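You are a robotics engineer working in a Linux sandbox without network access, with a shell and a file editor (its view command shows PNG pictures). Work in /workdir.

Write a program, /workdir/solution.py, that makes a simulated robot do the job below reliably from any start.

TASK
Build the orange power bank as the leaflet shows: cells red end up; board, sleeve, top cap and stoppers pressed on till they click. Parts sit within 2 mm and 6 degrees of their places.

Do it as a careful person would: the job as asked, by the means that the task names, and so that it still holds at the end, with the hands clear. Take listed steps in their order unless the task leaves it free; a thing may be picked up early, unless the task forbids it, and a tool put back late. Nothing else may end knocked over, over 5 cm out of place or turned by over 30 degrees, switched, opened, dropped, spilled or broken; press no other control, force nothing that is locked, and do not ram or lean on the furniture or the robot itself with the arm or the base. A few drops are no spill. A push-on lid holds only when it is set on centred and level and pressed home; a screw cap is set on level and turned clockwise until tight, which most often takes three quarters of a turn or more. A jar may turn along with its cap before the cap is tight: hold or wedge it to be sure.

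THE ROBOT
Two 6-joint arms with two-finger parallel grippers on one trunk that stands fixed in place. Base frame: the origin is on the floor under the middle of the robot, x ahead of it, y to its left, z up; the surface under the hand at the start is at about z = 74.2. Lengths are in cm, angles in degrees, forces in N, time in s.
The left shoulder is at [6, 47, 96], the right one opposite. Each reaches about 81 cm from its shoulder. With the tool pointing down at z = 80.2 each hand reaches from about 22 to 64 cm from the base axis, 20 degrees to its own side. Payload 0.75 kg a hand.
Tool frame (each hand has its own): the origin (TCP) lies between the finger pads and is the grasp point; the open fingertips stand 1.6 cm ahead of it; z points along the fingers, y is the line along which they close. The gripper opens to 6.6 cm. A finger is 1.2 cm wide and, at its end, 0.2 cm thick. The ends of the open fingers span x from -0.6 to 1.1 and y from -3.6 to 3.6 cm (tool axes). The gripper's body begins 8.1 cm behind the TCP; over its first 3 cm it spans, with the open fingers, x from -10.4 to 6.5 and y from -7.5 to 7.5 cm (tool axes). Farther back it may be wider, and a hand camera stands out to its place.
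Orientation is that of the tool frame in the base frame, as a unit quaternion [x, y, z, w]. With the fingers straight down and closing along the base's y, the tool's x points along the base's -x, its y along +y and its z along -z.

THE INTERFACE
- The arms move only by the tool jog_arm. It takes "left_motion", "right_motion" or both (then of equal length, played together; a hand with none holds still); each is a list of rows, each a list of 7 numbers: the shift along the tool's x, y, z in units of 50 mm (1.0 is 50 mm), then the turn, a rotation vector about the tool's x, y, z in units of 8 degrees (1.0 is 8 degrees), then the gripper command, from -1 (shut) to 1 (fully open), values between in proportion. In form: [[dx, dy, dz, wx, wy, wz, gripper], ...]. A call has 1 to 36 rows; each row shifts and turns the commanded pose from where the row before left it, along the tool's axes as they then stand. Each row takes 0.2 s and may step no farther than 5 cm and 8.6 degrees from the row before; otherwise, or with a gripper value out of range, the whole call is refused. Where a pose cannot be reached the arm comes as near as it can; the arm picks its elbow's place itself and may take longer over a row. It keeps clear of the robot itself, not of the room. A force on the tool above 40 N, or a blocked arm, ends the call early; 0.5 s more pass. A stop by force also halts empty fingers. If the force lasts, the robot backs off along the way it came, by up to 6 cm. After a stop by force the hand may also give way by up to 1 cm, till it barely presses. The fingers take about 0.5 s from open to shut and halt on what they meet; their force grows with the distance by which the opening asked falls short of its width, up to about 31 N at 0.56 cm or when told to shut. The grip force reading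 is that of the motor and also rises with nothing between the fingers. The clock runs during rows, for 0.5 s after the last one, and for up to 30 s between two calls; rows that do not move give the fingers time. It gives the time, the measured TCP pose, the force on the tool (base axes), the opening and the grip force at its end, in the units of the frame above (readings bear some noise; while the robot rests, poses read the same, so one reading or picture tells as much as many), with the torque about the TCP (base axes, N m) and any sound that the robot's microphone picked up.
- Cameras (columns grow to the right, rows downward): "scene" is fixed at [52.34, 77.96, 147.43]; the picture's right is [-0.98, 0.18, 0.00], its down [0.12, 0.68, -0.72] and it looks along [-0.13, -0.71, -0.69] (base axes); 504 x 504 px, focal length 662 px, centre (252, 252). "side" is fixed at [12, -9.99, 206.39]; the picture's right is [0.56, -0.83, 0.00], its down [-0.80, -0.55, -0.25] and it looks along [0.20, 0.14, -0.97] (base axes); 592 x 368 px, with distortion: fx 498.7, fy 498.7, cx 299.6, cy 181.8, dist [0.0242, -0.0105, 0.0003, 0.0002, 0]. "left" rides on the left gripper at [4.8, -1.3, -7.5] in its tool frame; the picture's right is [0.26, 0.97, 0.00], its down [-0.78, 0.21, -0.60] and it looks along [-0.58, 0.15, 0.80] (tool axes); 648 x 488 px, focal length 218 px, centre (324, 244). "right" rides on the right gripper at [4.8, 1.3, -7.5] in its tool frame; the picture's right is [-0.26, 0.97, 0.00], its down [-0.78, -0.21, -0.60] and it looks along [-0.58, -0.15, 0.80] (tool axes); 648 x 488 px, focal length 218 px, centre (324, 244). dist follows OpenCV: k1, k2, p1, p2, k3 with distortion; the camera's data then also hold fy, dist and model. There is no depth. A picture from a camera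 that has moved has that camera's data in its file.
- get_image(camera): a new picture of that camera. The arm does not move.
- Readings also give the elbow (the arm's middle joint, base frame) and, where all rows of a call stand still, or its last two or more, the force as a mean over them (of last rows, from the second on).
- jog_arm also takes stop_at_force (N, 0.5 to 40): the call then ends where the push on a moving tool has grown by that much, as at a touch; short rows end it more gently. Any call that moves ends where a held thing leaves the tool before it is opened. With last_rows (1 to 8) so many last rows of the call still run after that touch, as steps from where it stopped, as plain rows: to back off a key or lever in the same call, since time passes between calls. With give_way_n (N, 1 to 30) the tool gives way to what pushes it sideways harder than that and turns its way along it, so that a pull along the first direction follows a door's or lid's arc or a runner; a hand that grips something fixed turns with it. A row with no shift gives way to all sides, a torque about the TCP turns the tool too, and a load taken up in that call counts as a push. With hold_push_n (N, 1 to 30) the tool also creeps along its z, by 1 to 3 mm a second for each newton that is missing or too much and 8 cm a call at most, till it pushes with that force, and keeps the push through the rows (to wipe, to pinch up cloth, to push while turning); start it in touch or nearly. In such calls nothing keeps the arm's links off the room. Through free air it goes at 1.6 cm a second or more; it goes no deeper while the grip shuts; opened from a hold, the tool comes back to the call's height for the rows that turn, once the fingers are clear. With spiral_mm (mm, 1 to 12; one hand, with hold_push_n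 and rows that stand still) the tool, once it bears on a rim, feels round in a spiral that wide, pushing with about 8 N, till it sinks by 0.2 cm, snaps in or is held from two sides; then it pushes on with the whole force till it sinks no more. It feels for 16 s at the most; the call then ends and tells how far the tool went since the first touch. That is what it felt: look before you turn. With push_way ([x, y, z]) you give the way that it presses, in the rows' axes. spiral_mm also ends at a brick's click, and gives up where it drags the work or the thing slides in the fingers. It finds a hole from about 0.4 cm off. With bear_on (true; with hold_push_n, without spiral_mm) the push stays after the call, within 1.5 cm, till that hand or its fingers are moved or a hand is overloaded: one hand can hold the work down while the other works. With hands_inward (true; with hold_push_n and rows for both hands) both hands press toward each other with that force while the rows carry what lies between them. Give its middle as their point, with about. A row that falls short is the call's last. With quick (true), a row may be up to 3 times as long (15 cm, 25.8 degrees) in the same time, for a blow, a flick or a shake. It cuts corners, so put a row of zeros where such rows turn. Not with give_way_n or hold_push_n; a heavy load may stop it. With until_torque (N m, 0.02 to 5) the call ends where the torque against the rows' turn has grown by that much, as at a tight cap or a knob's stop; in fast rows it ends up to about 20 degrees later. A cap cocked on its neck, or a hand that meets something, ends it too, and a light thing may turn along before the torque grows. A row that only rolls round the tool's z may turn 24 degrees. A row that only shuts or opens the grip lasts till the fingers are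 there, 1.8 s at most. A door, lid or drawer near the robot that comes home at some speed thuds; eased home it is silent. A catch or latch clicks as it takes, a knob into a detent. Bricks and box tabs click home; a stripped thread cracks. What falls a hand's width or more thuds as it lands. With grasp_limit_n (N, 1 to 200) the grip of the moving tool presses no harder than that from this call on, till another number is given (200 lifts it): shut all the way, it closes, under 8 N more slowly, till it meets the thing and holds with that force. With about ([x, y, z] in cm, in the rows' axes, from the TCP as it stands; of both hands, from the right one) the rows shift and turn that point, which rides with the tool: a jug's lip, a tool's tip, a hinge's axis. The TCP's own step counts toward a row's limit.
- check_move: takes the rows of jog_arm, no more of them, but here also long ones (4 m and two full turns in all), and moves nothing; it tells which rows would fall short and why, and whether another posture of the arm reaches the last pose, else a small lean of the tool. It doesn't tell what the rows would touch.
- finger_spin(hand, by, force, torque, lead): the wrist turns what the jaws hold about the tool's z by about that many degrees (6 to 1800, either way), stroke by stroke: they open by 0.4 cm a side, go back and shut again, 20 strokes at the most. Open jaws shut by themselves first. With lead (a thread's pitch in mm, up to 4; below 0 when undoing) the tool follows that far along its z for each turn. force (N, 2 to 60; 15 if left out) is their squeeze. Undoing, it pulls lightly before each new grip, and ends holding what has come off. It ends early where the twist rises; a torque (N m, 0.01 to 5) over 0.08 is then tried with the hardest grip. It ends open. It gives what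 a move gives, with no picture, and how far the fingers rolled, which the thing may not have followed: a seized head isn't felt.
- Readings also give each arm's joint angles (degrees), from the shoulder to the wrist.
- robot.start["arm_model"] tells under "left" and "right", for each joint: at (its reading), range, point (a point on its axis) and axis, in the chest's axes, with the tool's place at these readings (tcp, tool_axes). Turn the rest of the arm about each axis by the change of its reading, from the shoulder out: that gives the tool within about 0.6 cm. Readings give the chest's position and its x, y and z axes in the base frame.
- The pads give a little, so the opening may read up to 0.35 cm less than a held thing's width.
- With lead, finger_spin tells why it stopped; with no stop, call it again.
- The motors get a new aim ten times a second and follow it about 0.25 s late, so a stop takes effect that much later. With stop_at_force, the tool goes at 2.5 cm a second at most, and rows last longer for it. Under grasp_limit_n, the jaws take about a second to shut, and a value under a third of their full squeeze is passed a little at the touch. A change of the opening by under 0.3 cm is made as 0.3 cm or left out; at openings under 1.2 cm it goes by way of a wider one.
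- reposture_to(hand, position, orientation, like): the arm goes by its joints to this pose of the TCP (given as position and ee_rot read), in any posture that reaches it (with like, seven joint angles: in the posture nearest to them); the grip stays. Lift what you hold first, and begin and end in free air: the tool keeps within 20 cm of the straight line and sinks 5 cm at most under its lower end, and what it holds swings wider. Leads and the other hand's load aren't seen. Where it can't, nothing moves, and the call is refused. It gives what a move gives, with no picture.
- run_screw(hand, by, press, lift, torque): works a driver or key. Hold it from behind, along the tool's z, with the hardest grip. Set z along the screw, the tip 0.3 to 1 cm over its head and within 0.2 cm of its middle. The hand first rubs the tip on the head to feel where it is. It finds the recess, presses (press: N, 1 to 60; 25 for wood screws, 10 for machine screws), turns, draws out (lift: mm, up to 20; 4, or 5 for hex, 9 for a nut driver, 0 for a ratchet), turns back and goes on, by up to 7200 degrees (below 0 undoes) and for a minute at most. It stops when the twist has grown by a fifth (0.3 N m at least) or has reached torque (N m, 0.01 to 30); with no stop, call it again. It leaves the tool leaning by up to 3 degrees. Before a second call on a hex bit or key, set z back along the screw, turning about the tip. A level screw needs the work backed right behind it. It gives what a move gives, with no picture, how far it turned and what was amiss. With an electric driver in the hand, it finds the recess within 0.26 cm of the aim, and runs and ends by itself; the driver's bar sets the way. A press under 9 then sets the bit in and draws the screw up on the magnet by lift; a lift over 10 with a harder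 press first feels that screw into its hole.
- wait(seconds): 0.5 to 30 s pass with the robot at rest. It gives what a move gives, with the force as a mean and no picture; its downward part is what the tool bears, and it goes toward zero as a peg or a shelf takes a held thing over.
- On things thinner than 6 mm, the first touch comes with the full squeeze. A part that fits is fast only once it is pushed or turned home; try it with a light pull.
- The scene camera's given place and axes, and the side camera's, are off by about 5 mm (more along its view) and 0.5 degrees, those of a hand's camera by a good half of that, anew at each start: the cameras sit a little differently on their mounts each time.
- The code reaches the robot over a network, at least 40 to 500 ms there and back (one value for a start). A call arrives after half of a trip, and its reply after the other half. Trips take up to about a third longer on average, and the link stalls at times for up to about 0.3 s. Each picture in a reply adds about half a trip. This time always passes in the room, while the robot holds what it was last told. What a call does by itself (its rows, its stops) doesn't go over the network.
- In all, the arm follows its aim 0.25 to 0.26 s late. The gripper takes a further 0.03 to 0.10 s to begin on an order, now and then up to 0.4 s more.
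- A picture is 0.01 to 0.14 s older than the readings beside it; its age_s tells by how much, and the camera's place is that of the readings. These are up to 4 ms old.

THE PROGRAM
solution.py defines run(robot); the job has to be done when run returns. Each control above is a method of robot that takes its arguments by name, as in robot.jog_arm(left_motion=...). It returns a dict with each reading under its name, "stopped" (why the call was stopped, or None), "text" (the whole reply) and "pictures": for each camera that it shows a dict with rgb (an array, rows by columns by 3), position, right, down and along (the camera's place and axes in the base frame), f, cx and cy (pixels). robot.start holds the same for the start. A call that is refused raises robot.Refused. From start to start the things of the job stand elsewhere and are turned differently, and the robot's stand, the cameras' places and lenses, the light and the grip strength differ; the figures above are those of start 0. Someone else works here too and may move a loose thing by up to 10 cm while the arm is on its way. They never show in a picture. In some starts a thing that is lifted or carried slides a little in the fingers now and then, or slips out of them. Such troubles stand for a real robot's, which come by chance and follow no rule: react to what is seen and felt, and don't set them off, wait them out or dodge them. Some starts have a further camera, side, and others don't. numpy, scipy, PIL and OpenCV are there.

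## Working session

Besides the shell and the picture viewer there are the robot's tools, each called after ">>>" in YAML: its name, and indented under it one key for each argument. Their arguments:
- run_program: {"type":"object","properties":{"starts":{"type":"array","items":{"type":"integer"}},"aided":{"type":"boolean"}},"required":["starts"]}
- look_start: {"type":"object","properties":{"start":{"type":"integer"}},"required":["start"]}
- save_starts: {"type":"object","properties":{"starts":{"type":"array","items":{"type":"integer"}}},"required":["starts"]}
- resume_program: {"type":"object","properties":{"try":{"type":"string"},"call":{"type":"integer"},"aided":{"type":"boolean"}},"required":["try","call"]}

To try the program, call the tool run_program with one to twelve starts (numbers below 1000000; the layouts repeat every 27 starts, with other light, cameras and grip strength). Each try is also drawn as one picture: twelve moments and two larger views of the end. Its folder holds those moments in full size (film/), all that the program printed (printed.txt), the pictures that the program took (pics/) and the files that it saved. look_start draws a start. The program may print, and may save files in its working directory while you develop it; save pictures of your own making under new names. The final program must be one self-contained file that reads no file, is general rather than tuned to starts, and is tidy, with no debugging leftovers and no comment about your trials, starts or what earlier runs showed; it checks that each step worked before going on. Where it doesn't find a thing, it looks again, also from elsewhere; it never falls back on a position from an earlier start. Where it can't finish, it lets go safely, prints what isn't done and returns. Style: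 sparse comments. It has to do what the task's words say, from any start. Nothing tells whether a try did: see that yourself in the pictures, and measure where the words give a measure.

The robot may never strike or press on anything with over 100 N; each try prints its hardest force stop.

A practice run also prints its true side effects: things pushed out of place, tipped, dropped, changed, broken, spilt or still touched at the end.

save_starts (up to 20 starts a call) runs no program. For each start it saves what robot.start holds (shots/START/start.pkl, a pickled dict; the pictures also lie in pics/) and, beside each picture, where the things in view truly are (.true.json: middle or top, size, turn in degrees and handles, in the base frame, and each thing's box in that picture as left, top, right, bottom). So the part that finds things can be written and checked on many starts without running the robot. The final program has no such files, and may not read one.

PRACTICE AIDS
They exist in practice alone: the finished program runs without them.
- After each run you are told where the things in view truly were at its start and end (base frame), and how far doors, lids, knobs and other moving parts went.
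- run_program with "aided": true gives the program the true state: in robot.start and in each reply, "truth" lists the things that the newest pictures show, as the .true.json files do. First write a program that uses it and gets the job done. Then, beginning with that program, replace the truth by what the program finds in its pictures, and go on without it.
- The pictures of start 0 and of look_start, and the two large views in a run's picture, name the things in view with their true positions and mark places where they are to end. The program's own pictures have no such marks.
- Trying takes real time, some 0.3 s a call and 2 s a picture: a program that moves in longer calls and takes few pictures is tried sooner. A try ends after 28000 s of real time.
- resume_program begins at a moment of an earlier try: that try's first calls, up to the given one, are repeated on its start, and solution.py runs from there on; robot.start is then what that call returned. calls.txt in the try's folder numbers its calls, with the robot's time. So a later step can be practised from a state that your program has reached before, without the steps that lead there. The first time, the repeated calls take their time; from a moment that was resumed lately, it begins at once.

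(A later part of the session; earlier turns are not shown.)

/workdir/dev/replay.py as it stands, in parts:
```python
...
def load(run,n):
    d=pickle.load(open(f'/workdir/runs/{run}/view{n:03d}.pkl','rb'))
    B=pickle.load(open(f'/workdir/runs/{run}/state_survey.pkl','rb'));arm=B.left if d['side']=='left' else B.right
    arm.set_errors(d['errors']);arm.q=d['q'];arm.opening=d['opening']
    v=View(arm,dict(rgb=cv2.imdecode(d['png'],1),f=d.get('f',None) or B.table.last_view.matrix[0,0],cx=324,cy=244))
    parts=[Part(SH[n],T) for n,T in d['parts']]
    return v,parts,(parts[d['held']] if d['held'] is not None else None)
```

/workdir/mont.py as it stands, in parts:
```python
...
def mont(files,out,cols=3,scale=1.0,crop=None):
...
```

View /workdir/runs/024_start14/film.png

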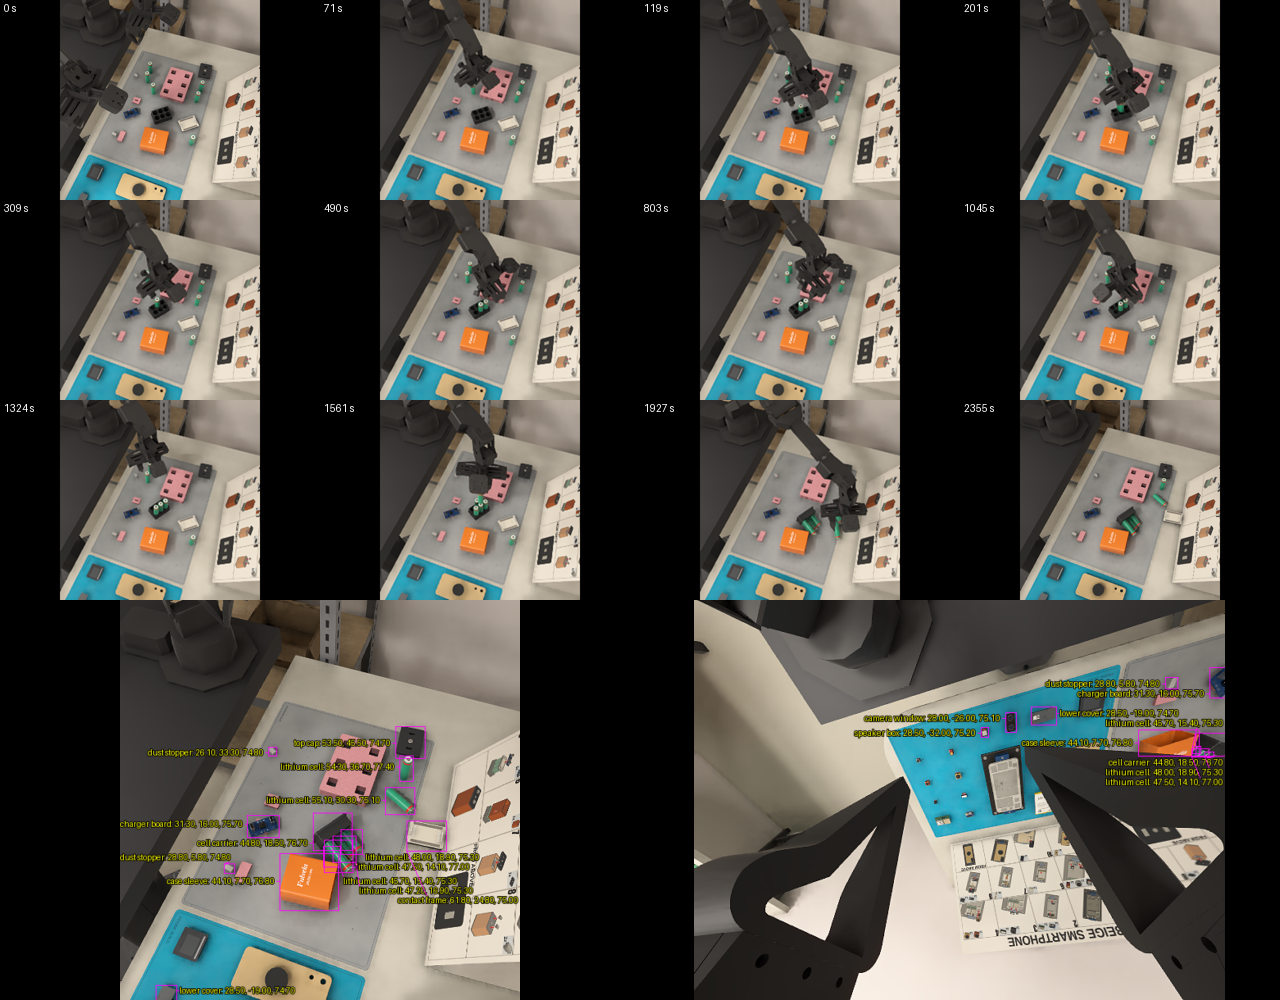

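```bash
cd /workdir; python -c "
from mont import *
d='runs/024_start14/'
mont([d+f for f in ['dbg_018_held.jpg','dbg_019_stack.jpg','dbg_019_placed.jpg','dbg_020_placed.jpg','dbg_023_held.jpg','dbg_017_stack.jpg']],'v/a.png',3)"; grep -n "stops so far" -m3 runs/024_start14/printed.txt; grep -v "stops so far" runs/024_start14/printed.txt | grep -E "^(==|!!|####|   TEXT|  placed|  pushed|  lower|  seen)" | cut -c1-150 | sed -n 12,110p
```

```text
619:   TEXT stops so far: 1, the hardest at 40 N | stopped in row 2 (left hand): the force on the tool passed its limit at 40 N (the readings are from after the stop); the commanded pose is now the measured one
622:   TEXT stops so far: 1, the hardest at 40 N
623:   TEXT stops so far: 1, the hardest at 40 N
!!  cell 1 the arm was stopped on its way
== cell 1 0.8 [52.81 30.24 74.2 ] lean 0 1.8 0.0
!!  cell 1 the cell does not go in
== cell 1 0.8 [39.06 21.87 74.92] lean 6 1.8 0.0
  lower [ 0.02 -0.04  0.07] [ 1.5 -2.5  8.3] None
  seen [-0.13  0.01  0.07  0.77  1.57  0.27]
  placed cell #47 [-0.11  0.07  0.29] [0.2 0.1 0.1] 0.80 70
  pushed 0.06368635289429392 [ 3.1 -2.3  1.8] 0
  placed cell #48 [-0.11  0.09  0.28] [ 0.2  0.1 -0.5] 0.81 72
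  pushed 0.06278107811962741 [0.4 0.2 2.8] 0
  placed cell #49 [-0.11  0.09  0.28] [ 0.2  0.1 -0.3] 0.82 73
== cell 1 0.8 [40.83 20.75 74.96] lean 0 1.8 0.0
  lower [ 0.01 -0.07  0.04] [ 0.8 -0.1  8.4] None
  seen [-0.18  0.02  0.06  0.86  1.98  0.02]
  placed cell #54 [-0.11  0.    0.16] [-0.1  0.1  1.3] 0.79 69
  pushed 0.08379235208693103 [-2.4  1.5  0. ] 0
  placed cell #55 [-0.11  0.01  0.15] [-0.1  0.   0.4] 0.80 71
  pushed 0.08207944432895431 [ 1.9 -1.1  1.2] 0
  placed cell #56 [-0.11  0.01  0.17] [-0.1  0.1 -0.2] 0.80 71
#### done 2 call 284 t None
== cell 2 1.5 [53.32 28.87 74.22] lean 0 1.8 0.0
  lower [ 0.1  -0.04  0.06] [ 0.9 -1.1  6. ] None
  seen [ 0.09 -0.09  0.07  0.22 -0.16  0.27]
  placed cell #61 [ 0.   -0.11  0.31] [-0.2  0.  -0.3] 0.82 72
  pushed 0.06667733753822347 [-0.5 -0.6  1.7] 0
  placed cell #62 [-0.   -0.1   0.31] [-0.2  0.1  0.6] 0.81 71
  pushed 0.08463640070827694 [-5.3  3.2 -0.5] 0
  placed cell #63 [-0.   -0.1   0.34] [-0.2  0.  -0.3] 0.81 72
== cell 2 1.8 [42.34 22.18 75.02] lean 6 1.8 0.0
  lower [0.18 0.   0.08] [ 1.3 -0.9  6.6] None
  seen [ 0.06 -0.24  0.1  -1.4   1.32  0.2 ]
  placed cell #68 [-0.02 -0.09  0.32] [-0.1 -0.3  0.2] 0.78 63
  pushed 0.06819464994548241 [ 1.4 -0.8  3.6] 0
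  placed cell #69 [-0.09 -0.12  0.3 ] [-0.1  0.1  0.8] 0.82 70
  pushed 0.07410551248710817 [-1.7  1.1  3.1] 0
  placed cell #70 [-0.08 -0.12  0.28] [0.1 0.2 0.4] 0.79 71
== cell 2 1.8 [42.31 22.22 74.96] lean 6 1.8 0.0
  lower [-0.04  0.03  0.07] [ 1.  -0.4  9.3] None
  seen [-0.09 -0.08  0.09 -1.06  0.68  0.1 ]
  placed cell #75 [-0.07 -0.08  0.52] [-0.4  0.2 -0.4] 0.77 65
  pushed 0.0747902470654509 [ 2.4 -0.8  1.1] 0
  placed cell #76 [-0.08 -0.1   0.4 ] [-0.3  0.2 -0.3] 0.83 72
  pushed 0.08458707607312022 [-2.1  2.2  1.8] 0
  placed cell #77 [-0.08 -0.11  0.43] [-0.3  0.1  0.3] 0.81 72
== cell 2 1.8 [42.27 22.31 75.11] lean 0 1.8 0.0
  lower [-0.09 -0.06  0.08] [ 1.7 -0.3 11. ] None
  seen [-0.13 -0.09  0.1  -0.57  0.71  0.17]
  placed cell #82 [-0.08 -0.11  0.39] [-0.2  0.2 -0.3] 0.81 72
  pushed 0.07649547589097949 [ 4.2 -2.8  1.1] 0
  placed cell #83 [-0.07 -0.11  0.37] [-0.2  0.2 -0.8] 0.81 72
  pushed 0.07390736584528668 [-2.3  0.5  0. ] 0
  placed cell #84 [-0.07 -0.11  0.37] [-0.1  0.3 -0.8] 0.82 72
== cell 2 1.8 [42.14 22.48 75.05] lean 6 1.8 0.0
  lower [ 0.03 -0.18  0.12] [-0.8  0.7  7. ] None
  seen [-0.12 -0.3   0.11 -1.39  0.84 -0.02]
  placed cell #89 [-0.08 -0.1   0.36] [-0.1  0.2  0.1] 0.78 63
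  pushed 0.06158656067334789 [ 0.9 -1.8  2.1] 0
  placed cell #90 [-0.09 -0.11  0.28] [-0.   0.2 -0.8] 0.80 71
  pushed 0.07200626305406388 [-2.2  1.2  2.4] 0
  placed cell #91 [-0.09 -0.12  0.28] [ 0.   0.1 -0.3] 0.80 71
== cell 2 2.2 [41.98 22.54 74.96] lean 0 1.8 0.0
  lower [-0.12 -0.14  0.07] [-0.2  0.3  6.8] None
  seen [ 0.23  0.25  0.08  2.26 -0.23  0.21]
  placed cell #96 [0.1  0.1  0.29] [ 0.2  0.  -0.8] 0.75 71
  pushed 0.11209180846648792 [-4.6  3.2 -1.1] 0
  placed cell #97 [0.1  0.1  0.28] [ 0.2 -0.  -0.9] 0.75 71
  pushed 0.08222253777400113 [ 4.6 -3.5  2.5] 0
  placed cell #98 [0.09 0.11 0.28] [ 0.2 -0.  -0.6] 0.76 72
== cell 2 2.1 [42.23 22.77 74.96] lean 0 1.8 0.0
  lower [-0.08  0.04  0.08] [ 1.  -1.1  7.7] None
  seen [ 0.02  0.24  0.09  1.76 -0.11  0.69]
  placed cell #103 [0.02 0.1  0.4 ] [ 0.1  0.2 -0.2] 0.77 71
  pushed 0.06184473225663112 [-3.   1.5  0.6] 0
  placed cell #104 [0.03 0.09 0.36] [0.1 0.2 0.3] 0.77 72
  pushed 0.07117365240931406 [-1.3  1.4  1.1] 0
  placed cell #105 [0.02 0.1  0.37] [ 0.1  0.2 -0.5] 0.77 71
== cell 2 2.2 [42.09 22.77 75.05] lean 0 1.8 0.0
  lower [ 0.04 -0.08  0.1 ] [ 1.7 -1.6  8.6] None
  seen [ 0.08  0.29  0.09  2.6   0.07 -0.27]
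  placed cell #110 [0.02 0.1  0.22] [0.1 0.3 0.6] 0.75 68
  pushed 0.05188818059528444 [ 2.9 -2.3  1.7] 0
  placed cell #111 [0.03 0.1  0.18] [0.1 0.3 0.5] 0.74 72
  pushed 0.06382855425131595 [-1.3  1.3  2.3] 0
  placed cell #112 [0.02 0.1  0.19] [ 0.1  0.2 -0.3] 0.75 71
#### done 3 call 691 t None
== cell 3 1.5 [53.08 35.69 74.2 ] lean 0 1.8 0.0
  lower [ 0.03 -0.03  0.  ] [ 0.4 -1.   7.2] None
  seen [ 0.01  0.11  0.01  1.49  0.11 -0.02]
  placed cell #117 [-0.01  0.08  0.36] [ 0.4 -0.  -0.3] 0.75 72
  pushed 0.07814383899703614 [-0.1  0.2 -0.2] 0
  placed cell #118 [-0.01  0.08  0.37] [ 0.4 -0.1  0. ] 0.74 72
  pushed 0.20011888955768597 [-4.8  3.9 -0.4] 0
  placed cell #119 [-0.    0.07  0.35] [ 0.5 -0.1 -0.2] 0.75 71
== cell 3 1.8 [39.64 19.12 75.03] lean 6 1.8 0.0
  lower [-0.07  0.15  0.1 ] [ 0.7 -0.3  6.2] None
  seen [ 0.27  0.21  0.08  2.4  -1.03  0.14]
  placed cell #124 [0.01 0.09 0.3 ] [ 0.2  0.2 -0. ] 0.76 63
  pushed 0.07242779922582088 [ 2.5 -2.   4.3] 0
  placed cell #125 [0.01 0.09 0.23] [ 0.2  0.3 -0.3] 0.75 71
```

View /workdir/v/a.png

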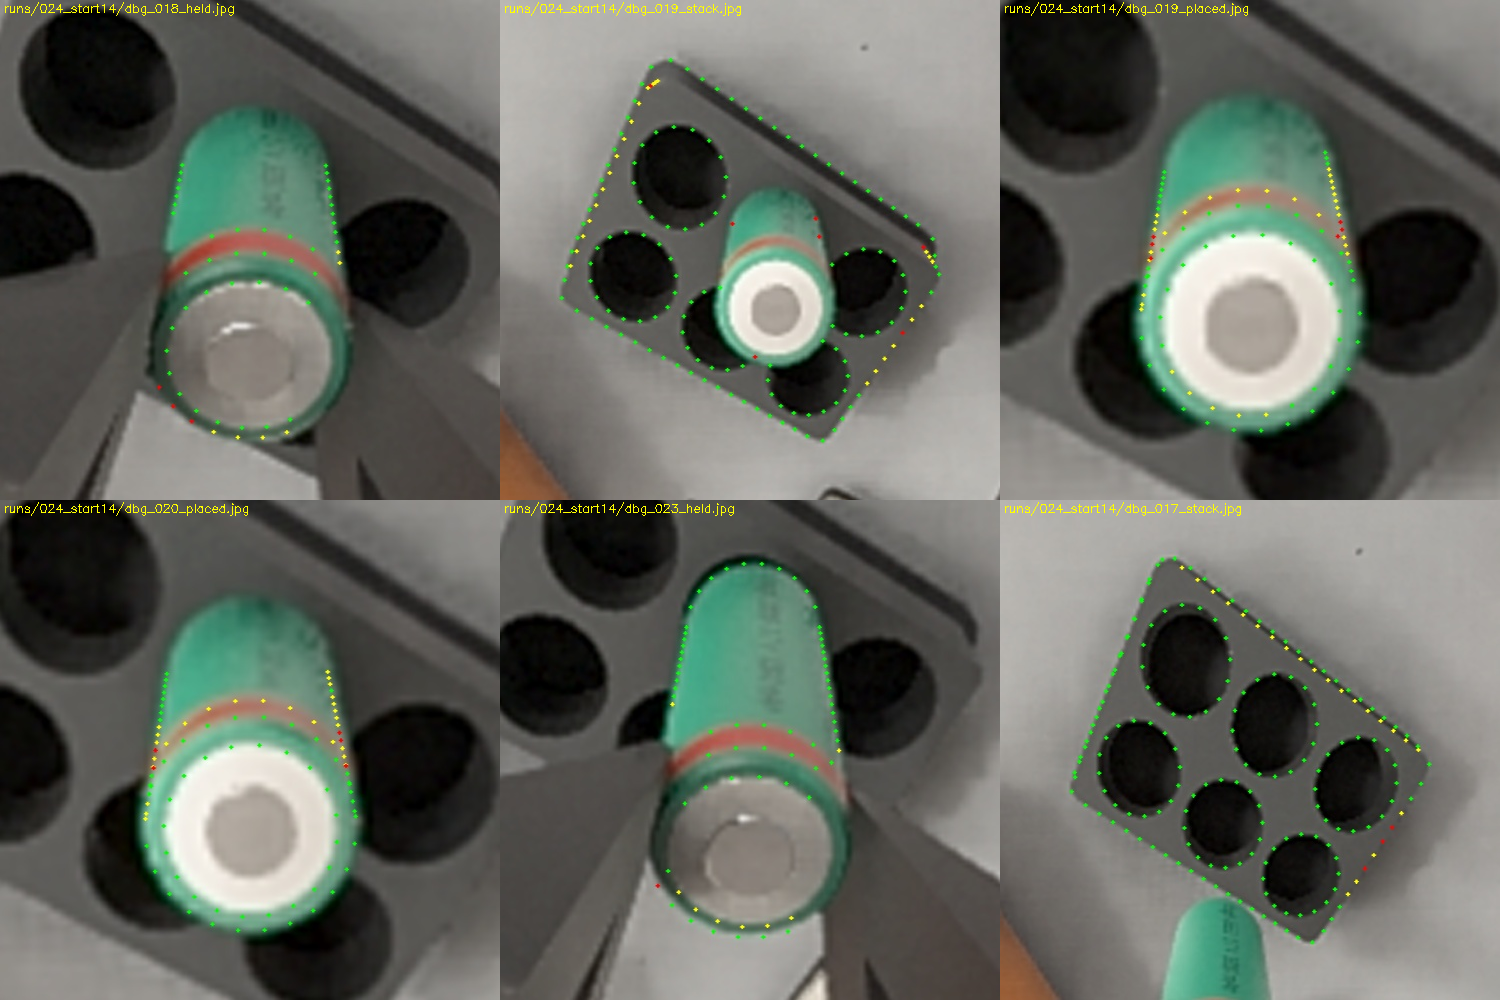

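```bash
cd /workdir; sed 's/stops so far: [0-9]*, the hardest at [0-9]* N//' runs/024_start14/printed.txt | grep -v "^   TEXT $" > /tmp/p.txt; grep -c "^==" /tmp/p.txt; grep -nE "^(!!|####|   TEXT)" /tmp/p.txt | cut -c1-220; grep -n "held cell" /tmp/p.txt | awk -F'[][]' '{split($2,a," "); split($4,b," "); if (a[1]^2+a[2]^2+a[3]^2>0.09 || b[1]^2+b[2]^2>16) print}' | cut -c1-120; sed -n 555,625p /tmp/p.txt | cut -c1-150
```

```text
32
24:#### done 1 call 29 t None
52:   TEXT stopped in row 5 (left hand): the held thing left the tool; the commanded pose is now the measured one
53:!!  cell 1 the arm was stopped on its way
94:!!  cell 1 the cell does not go in
164:#### done 2 call 284 t None
363:#### done 3 call 691 t None
413:#### done 4 call 796 t None
463:#### done 5 call 897 t None
504:#### done 6 call 988 t None
580:   TEXT left hand out of reach, approached as far as the arm can: row 1 (row 1: the arm can't take that pose from this posture; short by 0.0 cm and 3.0 degrees)
581:!!  cell 6 the fingers missed the cell
599:!!  cell 6 the cell is not seen in its seat
619:   TEXT  | stopped in row 2 (left hand): the force on the tool passed its limit at 40 N (the readings are from after the stop); the commanded pose is now the measured one
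620:!!  cell 6 the hand met something
647:!!  cell 6 the stack is not where it was
668:!!  cell 6 the stack is not where it was
689:!!  cell 6 the stack is not where it was
707:   TEXT  | stopped in row 5 (left hand): the held thing left the tool; the commanded pose is now the measured one
708:!!  cell 6 the cell did not come up with the hand
740:!!  cell 6 the stack is not where it was
78:  held cell #32 [ 0.38 -0.3   0.08] [-6.3 -7.8 -0.1] 0.76 52
82:  held cell #33 [ 0.29 -0.21 -0.04] [-4.  -5.4 -0.1] 0.80 44
86:  held cell #34 [ 0.15 -0.09  0.1 ] [-2.  -3.8 -0. ] 0.85 36
118:  held cell #44 [-0.29  0.15 -0.12] [2.3 3.9 0. ] 0.85 62
490:  held cell #149 [-0.04  0.03 -0.51] [-0.2  0.6 -0.1] 0.80 60
491:  held cell #150 [-0.33  1.14  0.86] [23.2  5.7  0.5] 0.83 80
495:  held cell #151 [-0.3   1.08  0.5 ] [22.8  6.1  0.7] 0.82 64
509:  held cell #156 [-0.34 -0.01  0.04] [-0.6  8.6 -0.2] 0.73 81
533:  held cell #163 [-0.36 -0.   -0.15] [-0.8 10.8 -0.5] 0.82 79
557:  held cell #170 [-0.32  0.03 -0.23] [-1.  10.6 -0.3] 0.83 81
  grip [-0.05 -0.05  0.02] [ 0.08  0.08 -0.17] 1.7 32.6
  held cell #169 [-0.02  0.05 -0.2 ] [-0.1  0.9  0. ] 0.75 55
  held cell #170 [-0.32  0.03 -0.23] [-1.  10.6 -0.3] 0.83 81
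  stack stack #170 [ 0.05 -0.05  0.  ] [ 0. -0.  0.] 0.63 427
  above [ 0.01  0.06 -0.06]
  enter [-0.    0.    0.02] [-3.7  5.9  0.3]
  lower [-0.01 -0.03 -0.04] [-0.1 -0.7  5.3] None
  held cell #171 [-0.03 -0.03  0.12] [-0.1 -0.9 -0. ] 0.76 56
  seen [ 0.02 -0.07  0.09  0.38 -0.14 -0.71]
  stack stack #172 [-0.08  0.01  0.  ] [ 0.  -0.1 -0.1] 0.68 419
  placed cell #172 [-0.12 -0.09  0.15] [ 0.  -0.3 -0.2] 0.72 89
   push 6 [-0.5 -0.3 14.5] [ 0.04 -0.04 -0.01] 0
  pushed 0.06397384553223162 [ 2.2 -0.9 -1.3] 0
  stack stack #173 [ 0.01 -0.01  0.01] [ 0.  -0.   0.1] 0.67 428
  placed cell #173 [-0.1  -0.1   0.34] [-0.1  0.1 -0.3] 0.75 72
   push 6 [ 0.5 -0.3 13.2] [ 0.01 -0.01 -0.03] 0
   push 12 [ 0.4  0.  17.8] [-0.   -0.   -0.04] 0
   push 18 [ 4.1 -3.  24.9] [-0.   -0.   -0.07] 0
   push 21 [ 4.1 -3.8 29.3] [-0.02  0.01 -0.08] 0
  pushed 0.06710821597415872 [0.7 0.2 2.6] 0
  stack stack #174 [-0.02 -0.    0.01] [ 0.  -0.1 -0. ] 0.67 424
  placed cell #174 [-0.1  -0.1   0.35] [-0.2  0.1 -0.4] 0.76 72
== cell 6 8.2 [37.97 19.59 75.03] lean 12 1.8 0.0
  see cell #175 [ 0.29  0.16 -0.02] [-0. -0.  0.] 0.63 77
  grip [ 0.25 -0.25  0.73] [ 0.9  -0.39 -0.3 ] 0.0 25.8
   TEXT left hand out of reach, approached as far as the arm can: row 1 (row 1: the arm can't take that pose from this posture; short by 0.0 cm and 3.
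!!  cell 6 the fingers missed the cell
     there? sleeve [47.55  8.31 76.8 ] 0.98 40
     there? cell [38.26 19.75 75.01] 0.63 312
     there? cap [52.49 45.82 74.2 ] 0.91 136
     there? frame [52.63 19.37 74.19] 0.79 470
     there? board [30.32 16.07 74.89] 0.77 345
     there? stopper [25.11 33.37 74.2 ] 0.72 67
     there? stopper [27.88  5.87 74.09] 0.79 110
     there? stack [40.19 20.96 74.2 ] 0.61 1669
   push 6 [-1.2  0.7  3.1] [-0.35  0.28 -0.56] 0
   push 12 [ 0.3 -0.9  2.1] [-0.59  0.44 -1.  ] 0
   push 18 [-0.4  1.   2.7] [-0.98  0.82 -1.65] 0
   push 24 [ 0.3 -0.1  1.8] [-1.24  1.01 -1.95] 0
   push 30 [ 1.  -1.7  2. ] [-1.52  1.18 -2.47] 0
   push 36 [ 1.2 -0.6  2.9] [-1.83  1.44 -2.98] 0
  pushed -4.312511141306814 [ 2.4 -2.5 -0.2] 0
  stack stack #180 [ 0.9  -0.75 -0.  ] [-0. -0.  9.] 0.04 340
  placed cell #180 [-0.1  0.1  1.8] [0. 0. 0.] 0.00 101
!!  cell 6 the cell is not seen in its seat
     there? sleeve [47.55  8.31 76.8 ] 0.83 71
     there? cell [38.26 19.75 75.01] 0.05 315
     there? cap [52.49 45.82 74.2 ] 0.85 175
     there? frame [52.63 19.37 74.19] 0.16 626
     there? board [30.32 16.07 74.89] 0.66 442
     there? stopper [25.11 33.37 74.2 ] 0.70 18
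     there? stopper [27.88  5.87 74.09] 0.69 131
     there? stack [40.19 20.96 74.2 ] 0.03 1751
     hint stack [45.09 18.74 77.66] [ 0.02 -0.01  1.  ] 0.08 1515
     hint stack [20.01 28.1  77.86] [-0.01  0.01  1.  ] 0.09 283
     hint stack [64.06 -5.89 78.6 ] [0.02 0.01 1.  ] 0.10 398
     hint stack [28.79 17.9  77.56] [-0.01 -0.    1.  ] 0.05 694
     hint cell [56.33 17.64 75.2 ] [-0.03  1.   -0.01] 0.67 200
     hint frame [60.97 24.37 74.69] [ 0.   -0.01  1.  ] 0.67 326
== restage cell left 34.1 [55.1  20.64 75.22] -> [33.14 30.81 75.1 ] [0. 1. 0.] lean 18 skew 0
  see cell #185 [ 0.12 -0.08 -0.  ] [0.1 0.1 0. ] 0.79 83
  grip [-0.25  0.28 -0.37] [0.44 1.01 0.45] 1.67 33.6
  held cell #186 [-0.12  0.12 -0.03] [1.6 0.8 1.2] 0.79 56
  held cell #187 [-0.02 -0.03 -0.06] [ 1.3  0.2 -0.3] 0.79 56
   TEXT  | stopped in row 2 (left hand): the force on the tool passed its limit at 40 N (the readings are from after the stop); the commanded pose is 
!!  cell 6 the hand met something
  held cell #188 [ 0.01 -0.05  0.05] [-0.1 -0.1 -0.2] 0.77 56
     there? sleeve [47.55  8.31 76.8 ] 0.00 0
     there? cap [52.49 45.82 74.2 ] 0.00 0
     there? board [30.32 16.07 74.89] 0.77 68
     there? stopper [25.11 33.37 74.2 ] 0.77 111
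```

```bash
cd /workdir; cat > dev/vw.py <<'EOF'
# usage: vw.py run out cols scale items...   (item: N = raw view, Ntag = dbg picture)
import sys,glob,pickle,cv2,numpy as np
sys.path.insert(0,'/workdir')
from mont import mont
run=glob.glob('/workdir/runs/'+sys.argv[1]+'*')[0];ims=[]
for it in sys.argv[5:]:
    if it.isdigit():
        im=cv2.imdecode(pickle.load(open(f'{run}/view{int(it):03d}.pkl','rb'))['png'],1)[...,::-1].copy()
    else:
        n=''.join(c for c in it if c.isdigit());tag=it[len(n):]
        im=cv2.imread(sorted(glob.glob(f'{run}/dbg_{int(n):03d}_{tag}*'))[0])
    cv2.putText(im,it,(3,18),0,.7,(0,255,255),2);ims.append(im)
mont(ims,'/workdir/v/'+sys.argv[2]+'.png',int(sys.argv[3]),float(sys.argv[4]))
EOF
python dev/vw.py 024_start14 a 4 0.62 149 150 151 152 174 175 176 177 178 179 180 181; grep -n "" runs/024_start14/calls.txt | sed -n '1,3p'; sed -n 486,503p /tmp/p.txt
```

```text
1:1 3.4 s jog_arm
2:2 5.4 s jog_arm
3:3 5.5 s get_image
  placed cell #147 [-0.11  0.09  0.48] [ 0.1  0.2 -0.5] 0.77 72
== cell 5 8.7 [40.22 23.68 75.16] lean 12 1.8 0.0
  see cell #148 [ 0.15 -0.38 -0.03] [-0.2 -0.1  0. ] 0.63 76
  grip [ 0.08 -0.01 -0.05] [ 0.05 -0.05 -0.03] 1.7 32.6
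  held cell #149 [-0.04  0.03 -0.51] [-0.2  0.6 -0.1] 0.80 60
  held cell #150 [-0.33  1.14  0.86] [23.2  5.7  0.5] 0.83 80
  stack stack #150 [ 0.06 -0.1  -0.  ] [ 0.  -0.   0.1] 0.66 352
  above [-0.02 -0.02 -0.04]
  enter [ 0.16 -0.32  0.45] [-9.7  4.7 11.6]
  held cell #151 [-0.3   1.08  0.5 ] [22.8  6.1  0.7] 0.82 64
  stack stack #151 [ 0.01  0.08 -0.01] [-0.   0.  -0.1] 0.57 186
  above [-0.03  0.01  0.01]
  enter [-0.04  0.05 -0.03] [-4.5  1.2  2.8]
  lower [0.06 0.01 1.39] [-4.5  1.2  2.8] None
  held cell #152 [-0.03  0.03 -0.04] [ 3.8  0.6 -0. ] 0.67 52
  seen [-0.1   0.29  1.36  4.1   1.18  0.25]
  stack stack #153 [ 0.07 -0.15 -0.01] [-0.   0.  -0.1] 0.63 229
  placed cell #153 [-0.03  0.01 -0.03] [-0.4  0.3 -1.9] 0.65 84
```

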